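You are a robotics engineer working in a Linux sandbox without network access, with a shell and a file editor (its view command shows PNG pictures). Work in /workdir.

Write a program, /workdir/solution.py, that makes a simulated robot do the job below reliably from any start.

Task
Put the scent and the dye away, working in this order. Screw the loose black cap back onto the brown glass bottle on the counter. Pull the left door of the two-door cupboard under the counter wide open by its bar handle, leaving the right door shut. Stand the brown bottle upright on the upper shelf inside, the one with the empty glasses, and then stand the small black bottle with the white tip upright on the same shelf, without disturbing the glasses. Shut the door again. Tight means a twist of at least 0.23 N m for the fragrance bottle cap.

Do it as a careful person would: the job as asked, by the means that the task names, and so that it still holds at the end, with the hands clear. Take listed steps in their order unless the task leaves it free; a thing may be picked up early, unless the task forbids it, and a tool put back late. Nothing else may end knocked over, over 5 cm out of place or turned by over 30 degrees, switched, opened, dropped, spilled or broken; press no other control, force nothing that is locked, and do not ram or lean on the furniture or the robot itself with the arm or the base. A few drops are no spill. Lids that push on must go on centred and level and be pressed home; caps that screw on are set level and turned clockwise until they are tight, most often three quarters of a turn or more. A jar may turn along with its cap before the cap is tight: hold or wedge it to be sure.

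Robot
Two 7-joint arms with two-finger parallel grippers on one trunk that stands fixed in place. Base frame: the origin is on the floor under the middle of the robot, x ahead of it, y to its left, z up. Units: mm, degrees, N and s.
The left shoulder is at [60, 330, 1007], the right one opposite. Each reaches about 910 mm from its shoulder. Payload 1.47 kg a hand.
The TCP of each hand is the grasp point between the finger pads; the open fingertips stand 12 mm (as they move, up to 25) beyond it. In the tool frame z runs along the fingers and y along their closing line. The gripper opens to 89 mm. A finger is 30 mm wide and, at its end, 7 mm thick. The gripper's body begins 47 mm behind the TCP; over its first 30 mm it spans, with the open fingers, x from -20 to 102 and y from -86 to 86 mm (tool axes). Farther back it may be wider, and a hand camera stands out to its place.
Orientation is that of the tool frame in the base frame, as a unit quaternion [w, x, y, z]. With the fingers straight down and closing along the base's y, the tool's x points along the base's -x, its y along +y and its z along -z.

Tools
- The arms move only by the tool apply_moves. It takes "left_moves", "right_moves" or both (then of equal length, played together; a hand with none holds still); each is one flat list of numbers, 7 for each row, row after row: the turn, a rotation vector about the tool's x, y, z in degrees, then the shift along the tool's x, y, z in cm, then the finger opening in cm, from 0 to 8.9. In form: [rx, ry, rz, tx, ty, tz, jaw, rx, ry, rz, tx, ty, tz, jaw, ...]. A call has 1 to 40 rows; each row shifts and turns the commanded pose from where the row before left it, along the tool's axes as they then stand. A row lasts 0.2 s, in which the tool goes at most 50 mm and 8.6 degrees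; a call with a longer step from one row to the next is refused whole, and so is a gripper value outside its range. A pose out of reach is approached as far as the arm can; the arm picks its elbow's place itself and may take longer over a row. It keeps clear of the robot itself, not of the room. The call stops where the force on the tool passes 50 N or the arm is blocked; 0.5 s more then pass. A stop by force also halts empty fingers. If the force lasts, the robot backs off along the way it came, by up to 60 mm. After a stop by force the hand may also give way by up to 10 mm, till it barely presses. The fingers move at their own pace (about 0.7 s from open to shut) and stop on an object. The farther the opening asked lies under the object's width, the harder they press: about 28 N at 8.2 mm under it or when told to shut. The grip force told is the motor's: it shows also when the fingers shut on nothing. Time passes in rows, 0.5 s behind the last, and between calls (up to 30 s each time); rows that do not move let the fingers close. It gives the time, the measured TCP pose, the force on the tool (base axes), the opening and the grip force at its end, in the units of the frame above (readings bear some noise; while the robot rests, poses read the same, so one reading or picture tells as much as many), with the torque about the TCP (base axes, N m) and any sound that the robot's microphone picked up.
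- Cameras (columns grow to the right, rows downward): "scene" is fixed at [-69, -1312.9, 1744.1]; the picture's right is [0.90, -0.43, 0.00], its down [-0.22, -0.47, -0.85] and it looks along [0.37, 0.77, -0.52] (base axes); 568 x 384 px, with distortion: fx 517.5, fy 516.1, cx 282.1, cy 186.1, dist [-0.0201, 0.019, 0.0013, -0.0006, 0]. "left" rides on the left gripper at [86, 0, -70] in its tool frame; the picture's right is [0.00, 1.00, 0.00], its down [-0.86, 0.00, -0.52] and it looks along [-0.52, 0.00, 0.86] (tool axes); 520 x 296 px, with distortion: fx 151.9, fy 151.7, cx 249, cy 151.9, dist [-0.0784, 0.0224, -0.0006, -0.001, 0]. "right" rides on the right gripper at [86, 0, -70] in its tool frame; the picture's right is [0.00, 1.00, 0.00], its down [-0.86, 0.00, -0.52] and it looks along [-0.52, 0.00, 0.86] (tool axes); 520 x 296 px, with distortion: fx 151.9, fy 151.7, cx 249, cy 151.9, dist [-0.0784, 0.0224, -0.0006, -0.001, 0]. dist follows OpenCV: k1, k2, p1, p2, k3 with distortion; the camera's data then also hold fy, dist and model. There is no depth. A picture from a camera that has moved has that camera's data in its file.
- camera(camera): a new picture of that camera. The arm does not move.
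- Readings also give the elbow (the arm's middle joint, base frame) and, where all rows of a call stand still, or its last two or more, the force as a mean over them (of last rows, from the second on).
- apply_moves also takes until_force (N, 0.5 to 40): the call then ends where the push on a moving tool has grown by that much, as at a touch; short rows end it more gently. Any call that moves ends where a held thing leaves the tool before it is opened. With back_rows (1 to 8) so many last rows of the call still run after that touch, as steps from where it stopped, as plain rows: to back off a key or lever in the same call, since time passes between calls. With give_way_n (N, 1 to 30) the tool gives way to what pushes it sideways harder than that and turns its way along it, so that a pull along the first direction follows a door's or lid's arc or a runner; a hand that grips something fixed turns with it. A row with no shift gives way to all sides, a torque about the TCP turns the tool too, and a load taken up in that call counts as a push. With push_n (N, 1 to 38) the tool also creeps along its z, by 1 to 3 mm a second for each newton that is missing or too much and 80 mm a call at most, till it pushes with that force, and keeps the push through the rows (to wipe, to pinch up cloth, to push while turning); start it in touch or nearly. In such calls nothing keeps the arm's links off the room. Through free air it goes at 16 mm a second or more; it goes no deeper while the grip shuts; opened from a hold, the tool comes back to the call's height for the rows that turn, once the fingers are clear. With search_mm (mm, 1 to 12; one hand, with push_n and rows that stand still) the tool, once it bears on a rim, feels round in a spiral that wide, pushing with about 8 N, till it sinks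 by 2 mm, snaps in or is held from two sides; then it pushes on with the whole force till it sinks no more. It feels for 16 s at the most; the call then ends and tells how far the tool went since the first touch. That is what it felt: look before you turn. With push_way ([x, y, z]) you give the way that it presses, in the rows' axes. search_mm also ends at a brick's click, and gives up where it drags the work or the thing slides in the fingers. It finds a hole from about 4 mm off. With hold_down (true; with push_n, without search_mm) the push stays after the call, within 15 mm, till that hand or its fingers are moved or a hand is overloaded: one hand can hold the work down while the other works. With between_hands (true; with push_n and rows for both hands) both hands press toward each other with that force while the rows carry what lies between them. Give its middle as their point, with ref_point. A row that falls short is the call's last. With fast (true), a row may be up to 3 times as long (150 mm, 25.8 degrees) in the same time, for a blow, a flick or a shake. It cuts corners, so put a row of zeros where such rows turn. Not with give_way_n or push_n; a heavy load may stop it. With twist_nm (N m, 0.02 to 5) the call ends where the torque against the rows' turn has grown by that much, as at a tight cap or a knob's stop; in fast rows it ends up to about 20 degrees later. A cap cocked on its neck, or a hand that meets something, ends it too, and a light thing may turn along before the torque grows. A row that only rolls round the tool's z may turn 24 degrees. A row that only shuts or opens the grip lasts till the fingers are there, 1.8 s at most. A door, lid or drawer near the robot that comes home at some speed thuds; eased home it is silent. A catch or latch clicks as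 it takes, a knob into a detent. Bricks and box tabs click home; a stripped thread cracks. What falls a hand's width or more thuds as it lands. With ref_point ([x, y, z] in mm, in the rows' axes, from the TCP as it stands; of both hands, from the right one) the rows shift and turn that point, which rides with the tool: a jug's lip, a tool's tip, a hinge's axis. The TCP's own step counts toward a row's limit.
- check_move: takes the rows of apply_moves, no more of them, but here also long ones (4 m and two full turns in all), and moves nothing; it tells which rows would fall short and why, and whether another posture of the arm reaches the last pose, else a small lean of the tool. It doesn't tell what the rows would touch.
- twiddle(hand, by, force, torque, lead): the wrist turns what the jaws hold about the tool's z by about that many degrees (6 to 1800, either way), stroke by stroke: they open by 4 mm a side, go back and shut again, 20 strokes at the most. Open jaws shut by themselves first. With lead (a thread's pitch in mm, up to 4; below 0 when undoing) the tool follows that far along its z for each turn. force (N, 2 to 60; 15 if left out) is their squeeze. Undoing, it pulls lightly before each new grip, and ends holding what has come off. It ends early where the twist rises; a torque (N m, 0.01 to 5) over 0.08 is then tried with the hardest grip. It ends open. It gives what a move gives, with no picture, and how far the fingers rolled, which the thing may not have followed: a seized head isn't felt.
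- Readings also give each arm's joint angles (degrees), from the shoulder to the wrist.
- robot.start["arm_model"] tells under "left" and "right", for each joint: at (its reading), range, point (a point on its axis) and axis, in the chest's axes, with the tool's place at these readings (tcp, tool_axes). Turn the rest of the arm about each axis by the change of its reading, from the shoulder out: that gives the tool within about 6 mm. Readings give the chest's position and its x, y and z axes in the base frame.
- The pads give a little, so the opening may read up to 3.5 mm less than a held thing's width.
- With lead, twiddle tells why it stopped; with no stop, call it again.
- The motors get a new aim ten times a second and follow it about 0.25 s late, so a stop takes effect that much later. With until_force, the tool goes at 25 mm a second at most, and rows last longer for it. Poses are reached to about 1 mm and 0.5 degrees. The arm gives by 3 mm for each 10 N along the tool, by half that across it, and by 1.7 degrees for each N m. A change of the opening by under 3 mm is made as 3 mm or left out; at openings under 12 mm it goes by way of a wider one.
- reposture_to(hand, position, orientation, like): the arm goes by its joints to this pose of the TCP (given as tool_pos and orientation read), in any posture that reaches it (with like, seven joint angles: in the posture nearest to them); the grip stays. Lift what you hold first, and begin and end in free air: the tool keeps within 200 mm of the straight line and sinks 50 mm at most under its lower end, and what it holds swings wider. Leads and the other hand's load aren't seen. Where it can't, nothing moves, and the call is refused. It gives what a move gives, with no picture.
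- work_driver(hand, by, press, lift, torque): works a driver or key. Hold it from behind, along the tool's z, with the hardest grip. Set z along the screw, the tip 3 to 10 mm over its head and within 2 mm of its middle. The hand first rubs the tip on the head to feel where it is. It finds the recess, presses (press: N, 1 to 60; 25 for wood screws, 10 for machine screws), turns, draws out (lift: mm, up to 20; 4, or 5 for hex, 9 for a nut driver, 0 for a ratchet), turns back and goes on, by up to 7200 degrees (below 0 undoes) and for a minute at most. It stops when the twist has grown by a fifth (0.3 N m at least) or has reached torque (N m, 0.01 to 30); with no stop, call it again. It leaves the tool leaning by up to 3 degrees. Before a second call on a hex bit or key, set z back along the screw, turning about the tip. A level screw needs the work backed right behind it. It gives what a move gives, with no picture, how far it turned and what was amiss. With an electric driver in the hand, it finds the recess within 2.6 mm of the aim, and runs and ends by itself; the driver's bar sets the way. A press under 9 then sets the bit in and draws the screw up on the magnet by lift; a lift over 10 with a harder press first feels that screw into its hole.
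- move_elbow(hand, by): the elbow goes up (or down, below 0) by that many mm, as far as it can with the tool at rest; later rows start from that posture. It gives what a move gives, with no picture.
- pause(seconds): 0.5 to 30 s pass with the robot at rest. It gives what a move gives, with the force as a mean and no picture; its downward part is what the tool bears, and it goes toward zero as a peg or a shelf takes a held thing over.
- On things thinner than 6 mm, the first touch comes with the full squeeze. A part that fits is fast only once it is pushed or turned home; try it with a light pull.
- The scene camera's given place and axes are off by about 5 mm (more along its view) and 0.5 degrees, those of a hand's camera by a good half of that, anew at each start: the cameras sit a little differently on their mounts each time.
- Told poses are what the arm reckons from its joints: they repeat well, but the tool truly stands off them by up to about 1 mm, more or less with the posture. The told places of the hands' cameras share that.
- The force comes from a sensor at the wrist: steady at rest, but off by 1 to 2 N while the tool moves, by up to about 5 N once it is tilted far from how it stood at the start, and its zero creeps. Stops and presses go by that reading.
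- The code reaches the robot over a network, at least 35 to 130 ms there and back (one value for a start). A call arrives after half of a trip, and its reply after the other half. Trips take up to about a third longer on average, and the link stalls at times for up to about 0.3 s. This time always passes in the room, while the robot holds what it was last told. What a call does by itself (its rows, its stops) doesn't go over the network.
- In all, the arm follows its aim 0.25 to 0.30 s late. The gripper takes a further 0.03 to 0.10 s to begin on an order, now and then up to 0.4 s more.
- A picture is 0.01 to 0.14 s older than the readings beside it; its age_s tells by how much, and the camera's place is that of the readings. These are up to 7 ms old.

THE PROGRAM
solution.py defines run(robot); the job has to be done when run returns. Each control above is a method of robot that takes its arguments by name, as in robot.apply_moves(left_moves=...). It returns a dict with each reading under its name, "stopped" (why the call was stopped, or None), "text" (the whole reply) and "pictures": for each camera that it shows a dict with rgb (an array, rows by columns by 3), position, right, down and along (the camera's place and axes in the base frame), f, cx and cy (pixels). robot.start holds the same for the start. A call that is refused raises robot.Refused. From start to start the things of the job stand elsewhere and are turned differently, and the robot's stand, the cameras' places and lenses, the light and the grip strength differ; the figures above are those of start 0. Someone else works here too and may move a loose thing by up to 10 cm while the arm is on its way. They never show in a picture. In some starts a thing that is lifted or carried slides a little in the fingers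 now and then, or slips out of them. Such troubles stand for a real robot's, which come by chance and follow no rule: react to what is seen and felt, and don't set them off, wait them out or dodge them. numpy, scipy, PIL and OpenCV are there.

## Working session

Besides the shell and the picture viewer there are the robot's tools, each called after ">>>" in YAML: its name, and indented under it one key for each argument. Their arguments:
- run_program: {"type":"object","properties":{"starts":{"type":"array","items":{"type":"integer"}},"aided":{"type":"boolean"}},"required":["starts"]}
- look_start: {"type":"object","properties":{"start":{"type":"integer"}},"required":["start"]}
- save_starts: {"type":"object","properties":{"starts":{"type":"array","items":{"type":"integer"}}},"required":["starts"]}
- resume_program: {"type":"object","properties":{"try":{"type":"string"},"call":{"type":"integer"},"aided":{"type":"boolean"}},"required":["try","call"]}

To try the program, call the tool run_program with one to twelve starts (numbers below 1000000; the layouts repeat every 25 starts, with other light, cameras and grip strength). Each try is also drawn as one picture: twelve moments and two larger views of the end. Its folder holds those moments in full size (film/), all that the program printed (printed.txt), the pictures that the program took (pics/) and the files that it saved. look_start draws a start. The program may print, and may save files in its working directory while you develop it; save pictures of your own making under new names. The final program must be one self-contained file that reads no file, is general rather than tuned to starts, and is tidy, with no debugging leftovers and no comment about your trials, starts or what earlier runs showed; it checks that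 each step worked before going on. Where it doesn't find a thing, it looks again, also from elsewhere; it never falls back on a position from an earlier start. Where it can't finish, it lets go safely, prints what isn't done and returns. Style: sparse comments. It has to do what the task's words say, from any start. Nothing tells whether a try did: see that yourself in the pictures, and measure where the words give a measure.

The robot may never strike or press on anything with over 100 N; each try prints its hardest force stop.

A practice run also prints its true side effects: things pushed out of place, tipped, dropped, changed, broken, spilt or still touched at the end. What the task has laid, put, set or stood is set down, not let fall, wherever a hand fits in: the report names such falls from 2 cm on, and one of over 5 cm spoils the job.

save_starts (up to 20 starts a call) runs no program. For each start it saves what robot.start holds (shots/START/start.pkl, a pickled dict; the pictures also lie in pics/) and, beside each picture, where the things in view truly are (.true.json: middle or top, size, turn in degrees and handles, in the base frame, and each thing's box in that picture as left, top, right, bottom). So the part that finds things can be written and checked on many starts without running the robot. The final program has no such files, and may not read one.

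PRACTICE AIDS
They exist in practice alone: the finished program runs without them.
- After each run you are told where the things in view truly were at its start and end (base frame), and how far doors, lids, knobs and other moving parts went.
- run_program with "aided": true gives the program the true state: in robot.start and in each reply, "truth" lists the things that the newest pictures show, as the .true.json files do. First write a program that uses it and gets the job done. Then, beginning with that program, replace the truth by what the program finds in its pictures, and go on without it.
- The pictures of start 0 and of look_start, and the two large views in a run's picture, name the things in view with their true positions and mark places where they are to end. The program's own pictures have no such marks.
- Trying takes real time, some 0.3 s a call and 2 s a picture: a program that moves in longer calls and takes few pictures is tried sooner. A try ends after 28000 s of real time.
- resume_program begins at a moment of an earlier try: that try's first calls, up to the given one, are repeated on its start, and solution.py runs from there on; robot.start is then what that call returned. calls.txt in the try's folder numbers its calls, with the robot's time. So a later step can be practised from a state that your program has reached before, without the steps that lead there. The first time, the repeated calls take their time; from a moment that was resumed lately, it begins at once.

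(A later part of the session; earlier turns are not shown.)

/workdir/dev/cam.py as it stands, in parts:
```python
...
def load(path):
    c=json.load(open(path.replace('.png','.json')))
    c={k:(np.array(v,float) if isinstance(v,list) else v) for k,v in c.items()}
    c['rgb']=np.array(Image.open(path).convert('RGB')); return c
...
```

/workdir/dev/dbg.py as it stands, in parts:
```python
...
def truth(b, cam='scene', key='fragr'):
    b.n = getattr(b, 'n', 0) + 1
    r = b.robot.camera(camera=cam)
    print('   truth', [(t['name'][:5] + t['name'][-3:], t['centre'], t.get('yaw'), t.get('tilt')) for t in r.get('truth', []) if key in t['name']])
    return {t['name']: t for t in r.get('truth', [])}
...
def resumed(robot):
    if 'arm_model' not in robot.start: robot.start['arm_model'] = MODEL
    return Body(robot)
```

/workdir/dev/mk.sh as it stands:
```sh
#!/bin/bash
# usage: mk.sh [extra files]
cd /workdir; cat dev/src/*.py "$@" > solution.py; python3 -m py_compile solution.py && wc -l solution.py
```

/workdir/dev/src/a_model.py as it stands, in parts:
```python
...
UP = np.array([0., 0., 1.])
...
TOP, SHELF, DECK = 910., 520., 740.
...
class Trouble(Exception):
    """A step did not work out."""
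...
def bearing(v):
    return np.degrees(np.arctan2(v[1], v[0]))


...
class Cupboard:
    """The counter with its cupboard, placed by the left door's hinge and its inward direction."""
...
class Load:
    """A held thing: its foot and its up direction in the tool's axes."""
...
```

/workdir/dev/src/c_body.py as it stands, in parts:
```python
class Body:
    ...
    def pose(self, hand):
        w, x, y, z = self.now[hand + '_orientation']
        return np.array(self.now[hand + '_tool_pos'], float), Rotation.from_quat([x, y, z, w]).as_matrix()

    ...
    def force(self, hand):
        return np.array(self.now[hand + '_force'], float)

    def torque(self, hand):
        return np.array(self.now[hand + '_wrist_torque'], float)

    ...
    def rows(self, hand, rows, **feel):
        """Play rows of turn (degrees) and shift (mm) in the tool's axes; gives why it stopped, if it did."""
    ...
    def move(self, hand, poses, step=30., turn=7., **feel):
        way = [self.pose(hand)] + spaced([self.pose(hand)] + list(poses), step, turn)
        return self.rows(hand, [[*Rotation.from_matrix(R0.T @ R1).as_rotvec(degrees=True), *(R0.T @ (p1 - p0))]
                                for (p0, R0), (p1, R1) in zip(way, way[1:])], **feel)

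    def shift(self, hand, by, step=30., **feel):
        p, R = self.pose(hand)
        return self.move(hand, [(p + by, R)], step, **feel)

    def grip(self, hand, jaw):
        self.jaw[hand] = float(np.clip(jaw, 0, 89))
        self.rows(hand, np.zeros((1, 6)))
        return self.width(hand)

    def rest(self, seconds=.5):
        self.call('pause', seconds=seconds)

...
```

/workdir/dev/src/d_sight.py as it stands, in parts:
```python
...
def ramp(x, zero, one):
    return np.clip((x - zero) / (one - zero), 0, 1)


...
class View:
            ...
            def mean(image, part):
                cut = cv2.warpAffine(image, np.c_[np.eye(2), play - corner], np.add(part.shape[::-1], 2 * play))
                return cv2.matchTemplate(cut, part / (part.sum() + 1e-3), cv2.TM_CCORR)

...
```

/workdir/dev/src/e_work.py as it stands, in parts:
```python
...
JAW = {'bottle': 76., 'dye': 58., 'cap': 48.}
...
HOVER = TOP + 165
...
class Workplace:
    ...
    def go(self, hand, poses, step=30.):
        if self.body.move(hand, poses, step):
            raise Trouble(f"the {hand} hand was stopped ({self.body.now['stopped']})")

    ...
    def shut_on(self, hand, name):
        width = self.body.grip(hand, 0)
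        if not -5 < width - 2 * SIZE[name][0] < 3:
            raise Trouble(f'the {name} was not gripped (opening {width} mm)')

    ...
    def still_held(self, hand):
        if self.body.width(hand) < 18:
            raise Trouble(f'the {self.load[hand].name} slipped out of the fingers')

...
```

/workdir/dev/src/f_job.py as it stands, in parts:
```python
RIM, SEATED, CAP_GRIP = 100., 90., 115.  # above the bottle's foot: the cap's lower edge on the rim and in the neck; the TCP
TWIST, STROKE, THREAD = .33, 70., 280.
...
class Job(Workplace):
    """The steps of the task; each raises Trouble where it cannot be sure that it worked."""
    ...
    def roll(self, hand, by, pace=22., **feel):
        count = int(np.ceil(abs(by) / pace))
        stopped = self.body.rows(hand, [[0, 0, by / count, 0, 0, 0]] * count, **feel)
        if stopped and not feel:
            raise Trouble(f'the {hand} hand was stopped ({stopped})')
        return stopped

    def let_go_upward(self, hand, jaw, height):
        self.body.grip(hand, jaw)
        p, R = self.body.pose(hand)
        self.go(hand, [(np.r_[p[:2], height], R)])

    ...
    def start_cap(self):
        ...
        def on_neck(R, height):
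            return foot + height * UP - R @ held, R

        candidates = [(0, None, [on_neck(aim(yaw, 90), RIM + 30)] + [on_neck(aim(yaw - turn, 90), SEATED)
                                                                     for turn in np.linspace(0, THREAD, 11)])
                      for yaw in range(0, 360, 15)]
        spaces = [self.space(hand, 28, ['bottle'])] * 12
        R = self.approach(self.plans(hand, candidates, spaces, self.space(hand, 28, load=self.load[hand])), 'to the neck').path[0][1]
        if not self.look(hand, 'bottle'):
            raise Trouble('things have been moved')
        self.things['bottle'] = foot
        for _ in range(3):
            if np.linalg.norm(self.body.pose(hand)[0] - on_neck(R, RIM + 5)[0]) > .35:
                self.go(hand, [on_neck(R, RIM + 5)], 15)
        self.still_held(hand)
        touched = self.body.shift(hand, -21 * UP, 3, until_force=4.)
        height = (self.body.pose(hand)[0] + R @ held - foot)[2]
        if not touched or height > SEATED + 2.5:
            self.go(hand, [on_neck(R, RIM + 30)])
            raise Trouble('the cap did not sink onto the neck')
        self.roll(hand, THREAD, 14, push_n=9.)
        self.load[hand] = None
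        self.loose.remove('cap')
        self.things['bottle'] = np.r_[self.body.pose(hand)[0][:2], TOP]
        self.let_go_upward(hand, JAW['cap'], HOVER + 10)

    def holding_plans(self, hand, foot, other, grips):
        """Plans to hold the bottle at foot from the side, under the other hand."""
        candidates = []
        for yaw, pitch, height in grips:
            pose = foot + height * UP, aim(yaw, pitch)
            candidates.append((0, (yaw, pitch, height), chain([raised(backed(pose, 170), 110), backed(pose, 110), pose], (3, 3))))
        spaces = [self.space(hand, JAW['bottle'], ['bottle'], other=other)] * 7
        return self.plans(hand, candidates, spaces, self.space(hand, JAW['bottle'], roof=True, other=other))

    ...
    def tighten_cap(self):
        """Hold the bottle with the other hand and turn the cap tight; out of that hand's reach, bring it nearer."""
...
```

View /workdir/dev/a.png

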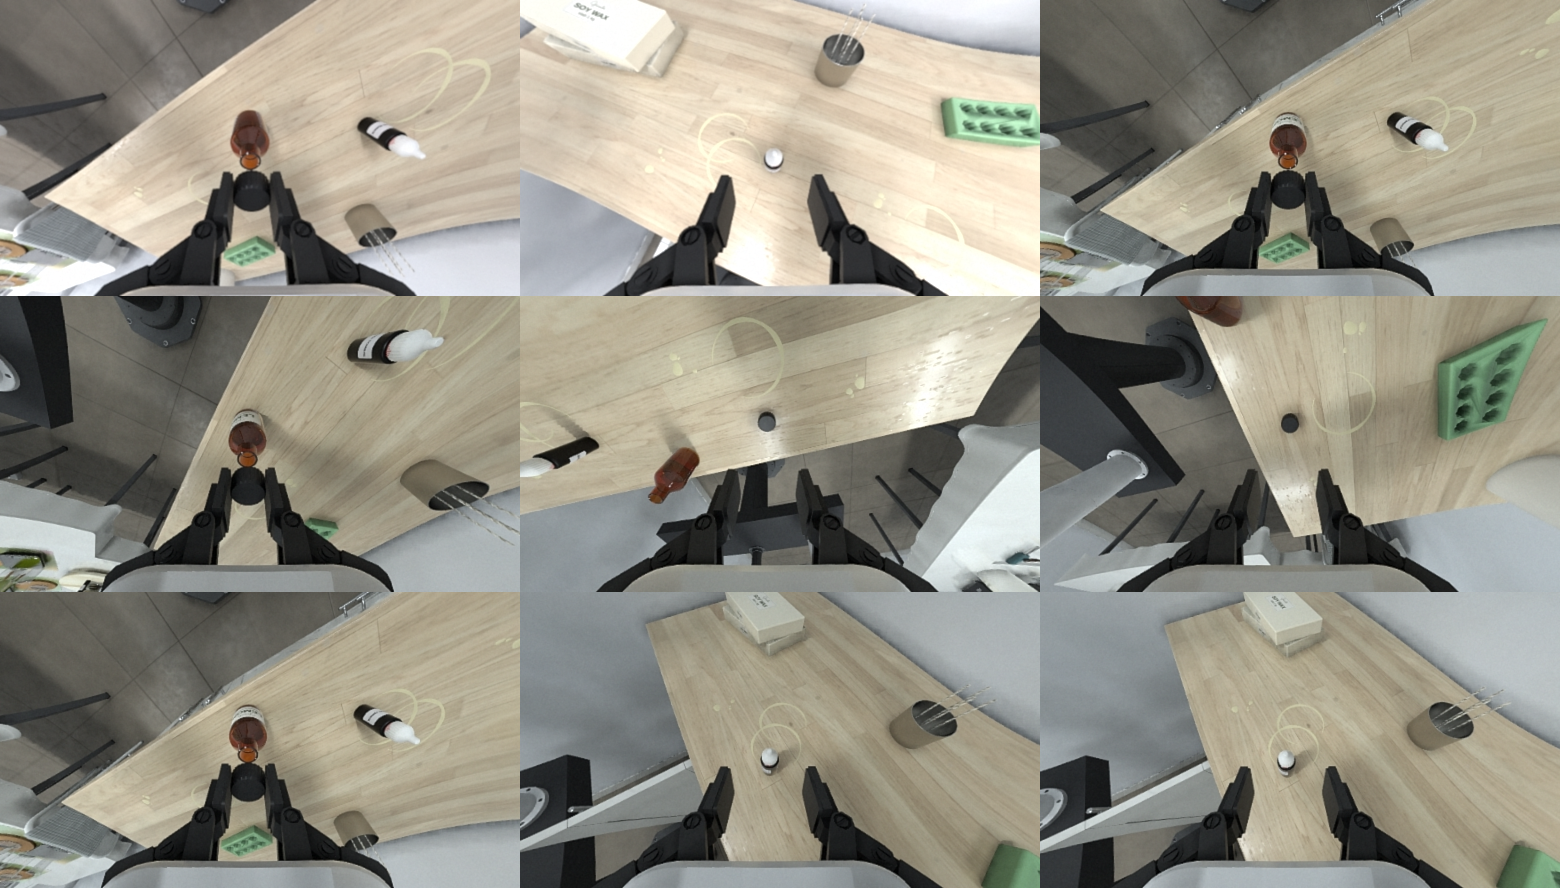

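```bash
cd /workdir; sed -n '38,46p' runs/016_start1/calls.txt; cat > dev/e12.py <<'EOF'


def run(robot):
    global VERBOSE
    resumed(robot)
    job = Job(robot); b = job.body; h = 'right'
    job.cupboard = Cupboard(623, 178.5, 0); job.screwer = h
    foot = np.array([632.5, -92.3, TOP]); job.things = {'bottle': foot, 'dye': np.array([710., 63, TOP])}
    b.jaw[h] = 0; VERBOSE = False
    p0, R = b.pose(h); print(p0, R)
    truth(b, 'right')
    b.rest(.5); print('rest', b.pose(h)[0])
    b.rest(.5); print('rest', b.pose(h)[0]); F0, T0 = b.force(h), b.torque(h); print(F0, T0*1000)
    inside = []
    for dx, dy in [(0,0),(1,0),(0,1),(-1,0),(0,-1),(2,0),(1.4,1.4),(0,2),(-1.4,1.4),(-2,0),(-1.4,-1.4),(0,-2),(1.4,-1.4),(0,0)]:
        b.move(h, [(np.array([632.5+dx, -92.2+dy, 1041]), R)], 8)
        a = b.pose(h)[0]; F0, T0 = b.force(h), b.torque(h)
        b.rows(h, [[0,0,0,0,0,1.5]]*3 + [[0]*6]*4)
        q = b.pose(h)[0]; F, T = b.force(h)-F0, b.torque(h)-T0
        print((dx,dy), 'above', a-(632.5,-92.2,1038), 'down', q-(632.5,-92.2,1038), 'F', b.force(h), 'T', b.torque(h)*1000, flush=True)
        if F[2] < 1.5: inside.append(q)
        b.shift(h, (1041-q[2])*UP, 8)
    truth(b, 'right')
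    VERBOSE = True
    if not inside: return
    c = np.mean(inside, 0)
    b.move(h, [(np.r_[c[:2], 1041], R)], 8)
    b.shift(h, -20*UP, 2, until_force=3.)
    if b.pose(h)[0][2] > 1031: return
    job.roll(h, THREAD, 14, push_n=9.)
    job.loose.remove('cap'); job.things['bottle'] = np.r_[b.pose(h)[0][:2], TOP]
    job.let_go_upward(h, JAW['cap'], HOVER + 10)
    def tt(hand):
        def tr():
            t = [x for x in b.now.get('truth', []) if 'fragr' in x['name']]
            b.rest(.5)
            r = robot.camera(camera='right')
            print('   T', b.torque(h)[2], 'yaw', bearing(b.pose(h)[1][:, 0]), [{k: v for k, v in x.items() if k not in ('box', 'size', 'name')} for x in r['truth'] if 'fragr' in x['name']])
        job.shut_on(hand, 'cap'); start = b.pose(hand)[1]
        tr()
        job.roll(hand, 50, 10); tr()
        b.grip(hand, 38); job.roll(hand, -50); job.shut_on(hand, 'cap')
        for k in range(12):
            job.roll(hand, 5); b.rest(.5)
            if b.torque(hand)[2] > .26: break
        tr()
        b.grip(hand, 38); job.shut_on(hand, 'cap')
        job.roll(hand, 30, 5, twist_nm=.33); tr()
        b.grip(hand, 38); job.shut_on(hand, 'cap')
        for k in range(8):
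            job.roll(hand, 2); b.rest(.5)
            if b.torque(hand)[2] > .5: break
        tr()
    job.turn_tight = tt
    job.tighten_cap()
EOF
dev/mk.sh dev/dbg.py dev/e12.py
```

```text
38 79.8 s apply_moves
39 85.3 s apply_moves
40 85.3 s camera
41 86.7 s apply_moves
42 87.5 s apply_moves
43 88.4 s apply_moves
44 89.9 s apply_moves
45 91.0 s apply_moves
46 94.5 s apply_moves
1601 solution.py
```

>>> resume_program:
  try: "016_start1"
  call: 43
  aided: true

```text
start 1: the program ran to its end; ended at 145 s after 48 calls; force stops 0; side effects: oil lemon/cap is still touched; picture: runs/017_start1/film.png
truly, at the start (base frame, mm): lemon fragrance bottle middle [783.0, -77.0, 960.0], turned -123.0 degrees; left wax counter cupboard door middle [632.0, -14.0, 510.0], turned to 0.0 degrees (shut 0.0, open 94.0); dye bottle middle [710.0, 63.0, 954.0], turned -90.0 degrees; dropper cap middle [710.0, 63.0, 989.0], turned -90.0 degrees
truly, at the end (base frame, mm): lemon fragrance bottle middle [633.0, -93.0, 960.0], turned -112.0 degrees; left wax counter cupboard door middle [632.0, -14.0, 510.0], turned to 0.0 degrees (shut 0.0, open 94.0); dye bottle middle [710.0, 63.0, 954.0], turned -90.0 degrees; fragrance bottle cap middle [634.0, -93.0, 1019.0], turned 0.0 degrees; dropper cap middle [710.0, 63.0, 989.0], turned -90.0 degrees; candle wick middle [987.0, -16.0, 973.0], turned 30.0 degrees; candle wick middle [1003.0, -30.0, 973.0], turned -90.0 degrees; decoration mould middle [943.0, -291.0, 921.0], turned -78.0 degrees; wick tin middle [1003.0, -14.0, 940.0], turned -90.0 degrees; candle wick middle [1019.0, -14.0, 973.0], turned -50.0 degrees
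truly, parts that move: left wax counter cupboard door turns from 0 (shut) to 94 (open) degrees: 0 at the start, 0 to 0 on the way, 0 at the end
[ 632.6  -91.8 1042.8] [[-0.9  0.5  0. ]
 [ 0.5  0.9  0. ]
 [-0.   0.  -1. ]]
   truth [('lemontle', [633.0, -93.0, 960.0], -112.0, 0), ('fragrcap', [633.0, -92.0, 1024.0], 0.0, 0)]
rest [ 632.7  -91.8 1042.6]
rest [ 632.7  -91.8 1042.6]
[ 0.1  0.1 -0.3] [ 0. 20. 10.]
(0, 0) above [0.1 0.2 3.2] down [ 0.3  0.2 -0.1] F [0.  0.1 2.2] T [-30.  10.  20.]
(1, 0) above [ 1.1 -0.3  3.6] down [ 1.  -0.2  0. ] F [0.  0.2 1.1] T [-40.   0.  20.]
(0, 1) above [0.  1.1 2.9] down [0.1 1.3 0.1] F [0.3 0.2 1.7] T [-20.  10.  20.]
(-1, 0) above [-1.2  0.2  2.9] down [-1.1  0.4  0.1] F [0.3 0.2 1.8] T [-20.  10.  20.]
(0, -1) above [ 0.3 -1.2  2.7] down [ 0.3 -1.1  0. ] F [0.1 0.  1.5] T [10. 20. 20.]
(2, 0) above [1.7 0.2 2.7] down [ 2.1  0.  -0.1] F [-0.1 -0.1  2.3] T [-30.  40.  10.]
(1.4, 1.4) above [2.  1.  3.3] down [ 2.1  1.3 -0.1] F [0.3 0.2 1.8] T [-40.  20.  20.]
(0, 2) above [-0.1  2.8  3.9] down [-0.2  2.3 -0.1] F [0.6 0.5 2.3] T [-20.  30.  30.]
(-1.4, 1.4) above [-1.6  1.5  3.4] down [-1.5  1.5  0. ] F [0.1 0.  2.3] T [-40.  30.  10.]
(-2, 0) above [-1.6 -0.5  3.7] down [-1.4 -0.4  0.1] F [ 0.3 -0.1  2.3] T [-20.  10.  10.]
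(-1.4, -1.4) above [-1.8 -1.3  2.9] down [-1.8 -1.3  0.1] F [ 0.3 -0.1  1.9] T [ 0. 10. 10.]
(0, -2) above [-0.1 -1.5  3.1] down [ 0.  -1.6 -0.2] F [ 0.2 -0.2  2. ] T [50. 10. 20.]
(1.4, -1.4) above [ 1.2 -2.2  3.5] down [ 1.8 -1.9 -0.1] F [0.2 0.  1. ] T [ 0. 40. 10.]
(0, 0) above [-0.3 -0.3  4. ] down [-0.2 -0.4 -1.3] F [ 0.2 -0.2 -0.3] T [ 0. 20. 10.]
   truth [('lemontle', [633.0, -93.0, 960.0], -112.0, 0), ('fragrcap', [632.0, -92.0, 1022.0], 0.0, 0)]
   #47 t143.1 apply_ r1  p[633.5, -92.8, 1041.6] F[0.1, -0.1, -0.3] T[0.0, 0.03, 0.01] w28.3/27 
   #48 t144.6 apply_ r11 {'until_force': 3.0} p[633.4, -92.8, 1038.0] F[0.1, -0.1, 0.2] T[0.0, 0.04, 0.02] w28.3/28 stopped in row 5 (right hand): the force on the tool changed by as muc
```

```bash
cd /workdir; cut -c1-330 runs/017*/printed.txt | head -75
```

```text
[ 632.6  -91.8 1042.8] [[-0.9  0.5  0. ]
 [ 0.5  0.9  0. ]
 [-0.   0.  -1. ]]
   truth [('lemontle', [633.0, -93.0, 960.0], -112.0, 0), ('fragrcap', [633.0, -92.0, 1024.0], 0.0, 0)]
rest [ 632.7  -91.8 1042.6]
rest [ 632.7  -91.8 1042.6]
[ 0.1  0.1 -0.3] [ 0. 20. 10.]
(0, 0) above [0.1 0.2 3.2] down [ 0.3  0.2 -0.1] F [0.  0.1 2.2] T [-30.  10.  20.]
(1, 0) above [ 1.1 -0.3  3.6] down [ 1.  -0.2  0. ] F [0.  0.2 1.1] T [-40.   0.  20.]
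(0, 1) above [0.  1.1 2.9] down [0.1 1.3 0.1] F [0.3 0.2 1.7] T [-20.  10.  20.]
(-1, 0) above [-1.2  0.2  2.9] down [-1.1  0.4  0.1] F [0.3 0.2 1.8] T [-20.  10.  20.]
(0, -1) above [ 0.3 -1.2  2.7] down [ 0.3 -1.1  0. ] F [0.1 0.  1.5] T [10. 20. 20.]
(2, 0) above [1.7 0.2 2.7] down [ 2.1  0.  -0.1] F [-0.1 -0.1  2.3] T [-30.  40.  10.]
(1.4, 1.4) above [2.  1.  3.3] down [ 2.1  1.3 -0.1] F [0.3 0.2 1.8] T [-40.  20.  20.]
(0, 2) above [-0.1  2.8  3.9] down [-0.2  2.3 -0.1] F [0.6 0.5 2.3] T [-20.  30.  30.]
(-1.4, 1.4) above [-1.6  1.5  3.4] down [-1.5  1.5  0. ] F [0.1 0.  2.3] T [-40.  30.  10.]
(-2, 0) above [-1.6 -0.5  3.7] down [-1.4 -0.4  0.1] F [ 0.3 -0.1  2.3] T [-20.  10.  10.]
(-1.4, -1.4) above [-1.8 -1.3  2.9] down [-1.8 -1.3  0.1] F [ 0.3 -0.1  1.9] T [ 0. 10. 10.]
(0, -2) above [-0.1 -1.5  3.1] down [ 0.  -1.6 -0.2] F [ 0.2 -0.2  2. ] T [50. 10. 20.]
(1.4, -1.4) above [ 1.2 -2.2  3.5] down [ 1.8 -1.9 -0.1] F [0.2 0.  1. ] T [ 0. 40. 10.]
(0, 0) above [-0.3 -0.3  4. ] down [-0.2 -0.4 -1.3] F [ 0.2 -0.2 -0.3] T [ 0. 20. 10.]
   truth [('lemontle', [633.0, -93.0, 960.0], -112.0, 0), ('fragrcap', [632.0, -92.0, 1022.0], 0.0, 0)]
   #47 t143.1 apply_ r1  p[633.5, -92.8, 1041.6] F[0.1, -0.1, -0.3] T[0.0, 0.03, 0.01] w28.3/27 
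   #48 t144.6 apply_ r11 {'until_force': 3.0} p[633.4, -92.8, 1038.0] F[0.1, -0.1, 0.2] T[0.0, 0.04, 0.02] w28.3/28 stopped in row 5 (right hand): the force on the tool changed by as muc
```

```bash
cd /workdir; python3 - <<'EOF'
s=open('dev/src/f_job.py').read()
a=s.index("        for _ in range(3):\n            if np.linalg.norm(self.body.pose(hand)[0] - on_neck"); b=s.index("        self.roll(hand, THREAD, 14, push_n=9.)")
s=s[:a]+'''        self.seat(hand, on_neck(R, 0)[0], R)
'''+s[b:]
a=s.index("    def holding_plans(")
s=s[:a]+'''    def seat(self, hand, base, R):
        """Lower the cap over the neck. Where it lands on the rim, the torque tells on which side the neck is."""
        self.go(hand, [(base + (RIM + 6) * UP, R)], 15)
        self.body.rest()
        idle = self.body.force(hand), self.body.torque(hand)
        places = base[:2] + np.mgrid[-4:4:.1, -4:4:.1].reshape(2, -1).T
        doubt = np.linalg.norm(places - base[:2], axis=1) / .7
        for _ in range(16):
            self.still_held(hand)
            self.body.shift(hand, (base + SEATED * UP - self.body.pose(hand)[0])[2] * UP - 6 * UP, 2.2, until_force=3.)
            height = self.body.pose(hand)[0][2] - base[2]
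            if self.body.now['stopped'] and height < SEATED + 2.5:
                return
            if abs(height - RIM) > 4:
                break
            self.body.rows(hand, [[0, 0, 0, 0, 0, 3]] + [[0] * 6] * 4)
            push, turn = self.body.force(hand)[2] - idle[0][2], self.body.torque(hand) - idle[1]
            if push > 1.5:
                off = self.body.pose(hand)[0][:2] - places
                apart = np.linalg.norm(off, axis=1, keepdims=True)
                side = np.array([turn[1], -turn[0]]) * 100 / push
                doubt += np.minimum(((off / (apart + .1) - side) ** 2).sum(1), 3) + 2 * ramp(apart[:, 0], .55, .25)
                chance = np.exp(doubt.min() - doubt)
                step = chance @ places / chance.sum() - self.body.pose(hand)[0][:2]
                self.body.rows(hand, [[0, 0, 0, 0, 0, -6], [0] * 6, [0, 0, 0, *(np.r_[step, 0] @ R)]])
        self.go(hand, [(base + (RIM + 30) * UP, R)])
        raise Trouble('the cap did not sink onto the neck')

'''+s[a:]
open('dev/src/f_job.py','w').write(s)
s=open('dev/e12.py').read()
a=s.index("    b.rest(.5); print('rest'"); b=s.index("    job.roll(h, THREAD")
s=s[:a]+'''    VERBOSE = True
    job.load[h] = Load('cap', np.array([0, 0, 28.]), np.array([0, 0, -1.]))
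    job.seat(h, np.array([633.6, -91.2, 938.]), R)
    job.load[h] = None
'''+s[b:]
open('dev/e12.py','w').write(s)
EOF
dev/mk.sh dev/dbg.py dev/e12.py
```

```text
1607 solution.py
```

>>> resume_program:
  try: "016_start1"
  call: 43
  aided: true

```text
start 1: the program ran to its end; ended at 173 s after 64 calls; force stops 0; side effects: none; picture: runs/018_start1/film.png
truly, at the start (base frame, mm): lemon fragrance bottle middle [783.0, -77.0, 960.0], turned -123.0 degrees; left wax counter cupboard door middle [632.0, -14.0, 510.0], turned to 0.0 degrees (shut 0.0, open 94.0); dye bottle middle [710.0, 63.0, 954.0], turned -90.0 degrees; dropper cap middle [710.0, 63.0, 989.0], turned -90.0 degrees
truly, at the end (base frame, mm): lemon fragrance bottle middle [633.0, -93.0, 960.0], turned -125.0 degrees; left wax counter cupboard door middle [632.0, -14.0, 510.0], turned to 0.0 degrees (shut 0.0, open 94.0); dye bottle middle [710.0, 63.0, 954.0], turned -90.0 degrees; fragrance bottle cap middle [633.0, -93.0, 1006.0], turned -13.0 degrees; dropper cap middle [710.0, 63.0, 989.0], turned -90.0 degrees; candle wick middle [987.0, -16.0, 973.0], turned 30.0 degrees; candle wick middle [1003.0, -30.0, 973.0], turned -90.0 degrees; candle wick middle [1002.0, 2.0, 973.0], turned -10.0 degrees; decoration mould middle [943.0, -291.0, 921.0], turned -78.0 degrees; wick tin middle [1003.0, -14.0, 940.0], turned -90.0 degrees; candle wick middle [1019.0, -14.0, 973.0], turned -50.0 degrees
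truly, parts that move: left wax counter cupboard door turns from 0 (shut) to 94 (open) degrees: 0 at the start, 0 to 0 on the way, 0 at the end
1, 0.03] w28.1/28 
   #41 t153.2 apply_ r6 {'twist_nm': 0.33} p[633.2, -93.8, 1024.1] F[1.2, 1.8, -0.2] T[0.01, 0.02, -0.28] w28.1/28 stopped in row 3 (right hand): the torque grew by the amount asked; th
   #42 t154.2 pause r {'seconds': 0.5} p[633.2, -93.6, 1024.2] F[0.9, 0.8, -0.4] T[0.01, 0.01, -0.29] w28.1/28 
   T -0.29 yaw -25.293486796257667 [{'centre': [633.0, -93.0, 960.0], 'yaw': -120.0, 'tilt': 0, 'foot_top_z': [910.0, 1010.0]}, {'centre': [633.0, -93.0, 1006.0], 'yaw': -3.0, 'tilt': 0, 'foot_top_z': [997.0, 1014.0]}]
   #43 t155.3 apply_ r1  p[633.1, -93.7, 1024.0] F[0.1, 0.0, -0.3] T[0.01, 0.01, 0.01] w37.9/0 
   #44 t156.6 apply_ r1  p[633.1, -93.7, 1024.1] F[0.2, 0.1, -0.1] T[-0.01, 0.04, 0.02] w28.1/28 
   #45 t157.4 apply_ r1  p[633.0, -93.8, 1024.2] F[-0.1, -0.8, -0.2] T[-0.04, 0.02, 0.38] w28.1/28 
   #46 t158.4 pause r {'seconds': 0.5} p[633.0, -93.8, 1024.2] F[-0.2, -0.9, -0.2] T[-0.02, 0.03, 0.39] w28.1/27 
   #47 t159.3 apply_ r1  p[633.0, -93.8, 1024.2] F[0.2, -0.8, -0.3] T[0.0, 0.02, 0.44] w28.1/28 
   #48 t160.3 pause r {'seconds': 0.5} p[633.0, -93.8, 1024.1] F[0.0, -0.5, -0.4] T[-0.01, 0.0, 0.44] w28.1/28 
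   #49 t161.2 apply_ r1  p[633.0, -93.8, 1024.1] F[0.3, -0.4, -0.2] T[-0.01, 0.03, 0.44] w28.1/28 
   #50 t162.2 pause r {'seconds': 0.5} p[633.0, -93.8, 1024.1] F[0.3, -0.4, -0.2] T[-0.01, 0.04, 0.44] w28.1/28 
   #51 t163.0 apply_ r1  p[632.8, -93.5, 1024.1] F[-0.5, -0.1, -0.3] T[0.05, 0.01, 0.46] w28.1/28 
   #52 t164.1 pause r {'seconds': 0.5} p[632.8, -93.7, 1024.1] F[-0.9, 0.1, -0.4] T[0.04, 0.02, 0.45] w28.1/28 
   #53 t164.9 apply_ r1  p[632.7, -93.9, 1024.1] F[-0.5, -0.7, -0.4] T[0.0, 0.02, 0.62] w28.1/28 
   #54 t166.0 pause r {'seconds': 0.5} p[632.7, -93.8, 1024.1] F[-0.4, -1.3, -0.3] T[0.0, 0.01, 0.61] w28.1/28 
   #55 t167.1 pause r {'seconds': 0.5} p[632.7, -93.8, 1024.1] F[-0.3, -1.1, -0.3] T[-0.03, 0.03, 0.61] w28.1/28 
   T 0.61 yaw -33.24466657779582 [{'centre': [633.0, -94.0, 960.0], 'yaw': -123.0, 'tilt': 0, 'foot_top_z': [910.0, 1010.0]}, {'centre': [633.0, -94.0, 1006.0], 'yaw': -12.0, 'tilt': 0, 'foot_top_z': [997.0, 1014.0]}]
   #56 t168.4 apply_ l1  p[634.0, -93.6, 952.9] F[0.5, 0.2, 0.5] T[0.02, 0.07, -0.05] w75.6/0 
   #57 t170.8 apply_ l9  p[484.8, -20.4, 1100.1] F[0.5, 0.2, 0.6] T[0.03, 0.08, -0.05] w75.6/0 
   #58 t171.8 apply_ r1  p[632.8, -93.7, 1024.1] F[0.1, 0.0, -0.4] T[0.0, 0.02, 0.01] w37.9/0 
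   #59 t173.0 apply_ r3  p[632.8, -93.2, 1084.1] F[0.0, 0.0, -0.7] T[-0.01, 0.01, 0.0] w37.9/0
```

```bash
cd /workdir; cut -c1-250 runs/018*/printed.txt | grep -v pause | sed 's/stopped in row/STOP/' | awk '{ if ($0 ~ /#/) print substr($0,1,150); else print}' | head -90; grep pause runs/018*/printed.txt | awk '{print $1,$(NF-2),$(NF-1)}' | tr '\n' ' '
```

```text
[ 632.6  -91.8 1042.8] [[-0.9  0.5  0. ]
 [ 0.5  0.9  0. ]
 [-0.   0.  -1. ]]
   truth [('lemontle', [633.0, -93.0, 960.0], -112.0, 0), ('fragrcap', [633.0, -92.0, 1024.0], 0.0, 0)]
   #2 t89.3 apply_ r1  p[633.9, -91.3, 1043.2] F[0.1, 0.2, -0.4] T[-0.03, 0.02, 0.01] w28.3/28 
   #4 t91.8 apply_ r10 {'until_force': 3.0} p[633.9, -91.3, 1038.0] F[-0.1, 0.1, 0.2] T[-0.03, 0.02, 0.0] w28.3/28 STOP 5 (right hand): the force on t
   #5 t93.5 apply_ r5  p[634.0, -91.2, 1038.0] F[-0.2, -0.1, 3.9] T[-0.04, 0.07, 0.0] w28.3/28 
   #6 t94.7 apply_ r3  p[632.6, -92.2, 1040.9] F[-0.1, 0.0, -0.3] T[-0.01, 0.0, 0.01] w28.3/28 
   #7 t96.1 apply_ r9 {'until_force': 3.0} p[633.0, -91.8, 1038.1] F[0.2, 0.0, 0.4] T[-0.01, 0.03, 0.01] w28.3/28 STOP 4 (right hand): the force on th
   #8 t97.7 apply_ r5  p[633.1, -91.8, 1038.0] F[-0.1, -0.2, 3.7] T[-0.04, 0.05, 0.01] w28.3/28 
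   #9 t99.0 apply_ r3  p[632.5, -92.8, 1040.9] F[0.0, 0.0, -0.5] T[0.0, -0.01, 0.01] w28.3/28 
   #10 t101.3 apply_ r9 {'until_force': 3.0} p[633.0, -92.5, 1027.9] F[0.3, 0.2, 0.2] T[-0.05, 0.02, 0.01] w28.3/28 STOP 9 (right hand): the force on 
   #11 t105.9 apply_ r20 {'push_n': 9.0} p[633.3, -93.9, 1025.3] F[-0.8, -1.0, 9.0] T[-0.17, 0.08, 0.03] w28.3/28 
   #12 t107.4 apply_ r1  p[633.3, -93.9, 1025.3] F[0.1, 0.1, -0.1] T[-0.02, 0.01, 0.01] w48.5/0 
   #13 t108.4 apply_ r2  p[632.7, -92.5, 1077.2] F[0.0, 0.1, -0.8] T[-0.02, 0.0, 0.03] w48.5/0 
   #14 t116.9 apply_ r28  p[633.4, -93.7, 1075.6] F[0.0, 0.0, -0.4] T[-0.01, 0.0, 0.01] w38.4/0 
  > right to the cap n34 cost 1.7 lead True tag  q [ 32.  35. -18.  52.  10.  95.   9.] dev 2.5
   #15 t118.1 apply_ r2  p[632.9, -94.2, 1023.7] F[0.5, 0.0, -0.4] T[0.01, 0.08, 0.02] w38.4/0 
   #16 t124.2 apply_ l26  p[485.2, -20.2, 1099.5] F[0.5, 0.6, 0.4] T[0.01, 0.08, -0.1] w76.1/0 
  > left to hold the bottle n18 cost 1.7 lead True tag [-26.  13.  42.] q [ 77.  -2. -21. 142.  44. -44. -28.] dev 6.0
   #17 t127.0 apply_ l11  p[635.3, -93.1, 951.8] F[0.5, 0.2, 0.6] T[0.03, 0.1, -0.05] w76.1/0 
   #18 t128.8 apply_ l1  p[634.9, -92.1, 952.8] F[0.3, 1.0, 0.6] T[0.02, 0.06, -0.09] w46.3/28 
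   #19 t129.8 apply_ r1  p[632.7, -93.4, 1024.6] F[-0.4, 1.2, 0.1] T[0.05, 0.02, 0.02] w27.6/28 
   T 0.01 yaw 8.261003092732851 [{'centre': [634.0, -93.0, 960.0], 'yaw': -120.0, 'tilt': 0, 'foot_top_z': [910.0, 1010.0]}, {'centre': [634.0, -93.0, 1006.0], 'yaw': 80.0, 'tilt': 0, 'foot_top_z': [998.0, 1015.0]}]
   #21 t132.6 apply_ r5  p[633.3, -92.7, 1024.1] F[-0.7, 2.9, -0.3] T[0.18, 0.0, 0.05] w27.6/28 
   T 0.04 yaw -41.47401053557058 [{'centre': [634.0, -94.0, 960.0], 'yaw': -120.0, 'tilt': 0, 'foot_top_z': [910.0, 1010.0]}, {'centre': [634.0, -94.0, 1006.0], 'yaw': 30.0, 'tilt': 0, 'foot_top_z': [997.0, 1015.0]}]
   #23 t134.8 apply_ r1  p[632.8, -93.8, 1023.9] F[0.2, 0.1, -0.3] T[-0.03, 0.04, 0.01] w37.7/0 
   #24 t136.0 apply_ r3  p[633.2, -93.6, 1024.5] F[0.1, 0.0, -0.4] T[0.0, 0.03, 0.01] w37.7/0 
   #25 t137.4 apply_ r1  p[633.0, -93.2, 1024.5] F[0.0, 1.3, -0.3] T[0.03, 0.02, 0.01] w28.1/28 
   #26 t138.2 apply_ r1  p[633.1, -93.2, 1024.4] F[0.2, 1.0, -0.3] T[0.02, 0.04, 0.03] w28.1/28 
   #28 t140.1 apply_ r1  p[632.9, -93.2, 1024.4] F[0.9, 0.9, -0.5] T[0.02, 0.01, 0.04] w28.1/28 
   #30 t142.0 apply_ r1  p[632.3, -93.2, 1024.3] F[1.2, 2.4, -0.6] T[-0.03, 0.01, 0.14] w28.1/28 
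   #32 t143.8 apply_ r1  p[632.6, -93.3, 1024.5] F[0.7, 2.9, -0.4] T[0.01, 0.03, 0.22] w28.1/28 
   #34 t145.8 apply_ r1  p[632.8, -93.0, 1024.5] F[-0.9, 2.9, -0.3] T[0.02, 0.04, 0.24] w28.1/29 
   #36 t147.9 apply_ r1  p[633.0, -93.0, 1024.4] F[0.2, 3.0, -0.4] T[0.01, 0.01, 0.37] w28.1/28 
   T 0.36 yaw -20.73246277974803 [{'centre': [634.0, -93.0, 960.0], 'yaw': -121.0, 'tilt': 0, 'foot_top_z': [910.0, 1010.0]}, {'centre': [634.0, -93.0, 1006.0], 'yaw': 1.0, 'tilt': 0, 'foot_top_z': [997.0, 1014.0]}]
   #39 t151.1 apply_ r1  p[633.2, -94.0, 1023.7] F[0.0, -0.1, -0.3] T[0.01, 0.0, 0.01] w37.9/0 
   #40 t152.2 apply_ r1  p[633.2, -93.4, 1024.2] F[0.7, 1.5, 0.1] T[0.06, 0.01, 0.03] w28.1/28 
   #41 t153.2 apply_ r6 {'twist_nm': 0.33} p[633.2, -93.8, 1024.1] F[1.2, 1.8, -0.2] T[0.01, 0.02, -0.28] w28.1/28 STOP 3 (right hand): the torque gre
   T -0.29 yaw -25.293486796257667 [{'centre': [633.0, -93.0, 960.0], 'yaw': -120.0, 'tilt': 0, 'foot_top_z': [910.0, 1010.0]}, {'centre': [633.0, -93.0, 1006.0], 'yaw': -3.0, 'tilt': 0, 'foot_top_z': [997.0, 1014.0]}]
   #43 t155.3 apply_ r1  p[633.1, -93.7, 1024.0] F[0.1, 0.0, -0.3] T[0.01, 0.01, 0.01] w37.9/0 
   #44 t156.6 apply_ r1  p[633.1, -93.7, 1024.1] F[0.2, 0.1, -0.1] T[-0.01, 0.04, 0.02] w28.1/28 
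   #45 t157.4 apply_ r1  p[633.0, -93.8, 1024.2] F[-0.1, -0.8, -0.2] T[-0.04, 0.02, 0.38] w28.1/28 
   #47 t159.3 apply_ r1  p[633.0, -93.8, 1024.2] F[0.2, -0.8, -0.3] T[0.0, 0.02, 0.44] w28.1/28 
   #49 t161.2 apply_ r1  p[633.0, -93.8, 1024.1] F[0.3, -0.4, -0.2] T[-0.01, 0.03, 0.44] w28.1/28 
   #51 t163.0 apply_ r1  p[632.8, -93.5, 1024.1] F[-0.5, -0.1, -0.3] T[0.05, 0.01, 0.46] w28.1/28 
   #53 t164.9 apply_ r1  p[632.7, -93.9, 1024.1] F[-0.5, -0.7, -0.4] T[0.0, 0.02, 0.62] w28.1/28 
   T 0.61 yaw -33.24466657779582 [{'centre': [633.0, -94.0, 960.0], 'yaw': -123.0, 'tilt': 0, 'foot_top_z': [910.0, 1010.0]}, {'centre': [633.0, -94.0, 1006.0], 'yaw': -12.0, 'tilt': 0, 'foot_top_z': [997.0, 1014.0]}]
   #56 t168.4 apply_ l1  p[634.0, -93.6, 952.9] F[0.5, 0.2, 0.5] T[0.02, 0.07, -0.05] w75.6/0 
   #57 t170.8 apply_ l9  p[484.8, -20.4, 1100.1] F[0.5, 0.2, 0.6] T[0.03, 0.08, -0.05] w75.6/0 
   #58 t171.8 apply_ r1  p[632.8, -93.7, 1024.1] F[0.1, 0.0, -0.4] T[0.0, 0.02, 0.01] w37.9/0 
   #59 t173.0 apply_ r3  p[632.8, -93.2, 1084.1] F[0.0, 0.0, -0.7] T[-0.01, 0.01, 0.0] w37.9/0 
#3 0.04, 0.01] #20 0.04, 0.01] #22 0.0, 0.04] #27 0.05, 0.03] #29 0.02, 0.03] #31 0.07, 0.13] #33 0.03, 0.22] #35 0.03, 0.25] #37 0.0, 0.36] #38 0.0, 0.36] #42 0.01, -0.29] #46 0.03, 0.39] #48 0.0, 0.44] #50 0.04, 0.44] #52 0.02, 0.45] #54 0.01, 0.61] #55 0.03, 0.61] 
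```

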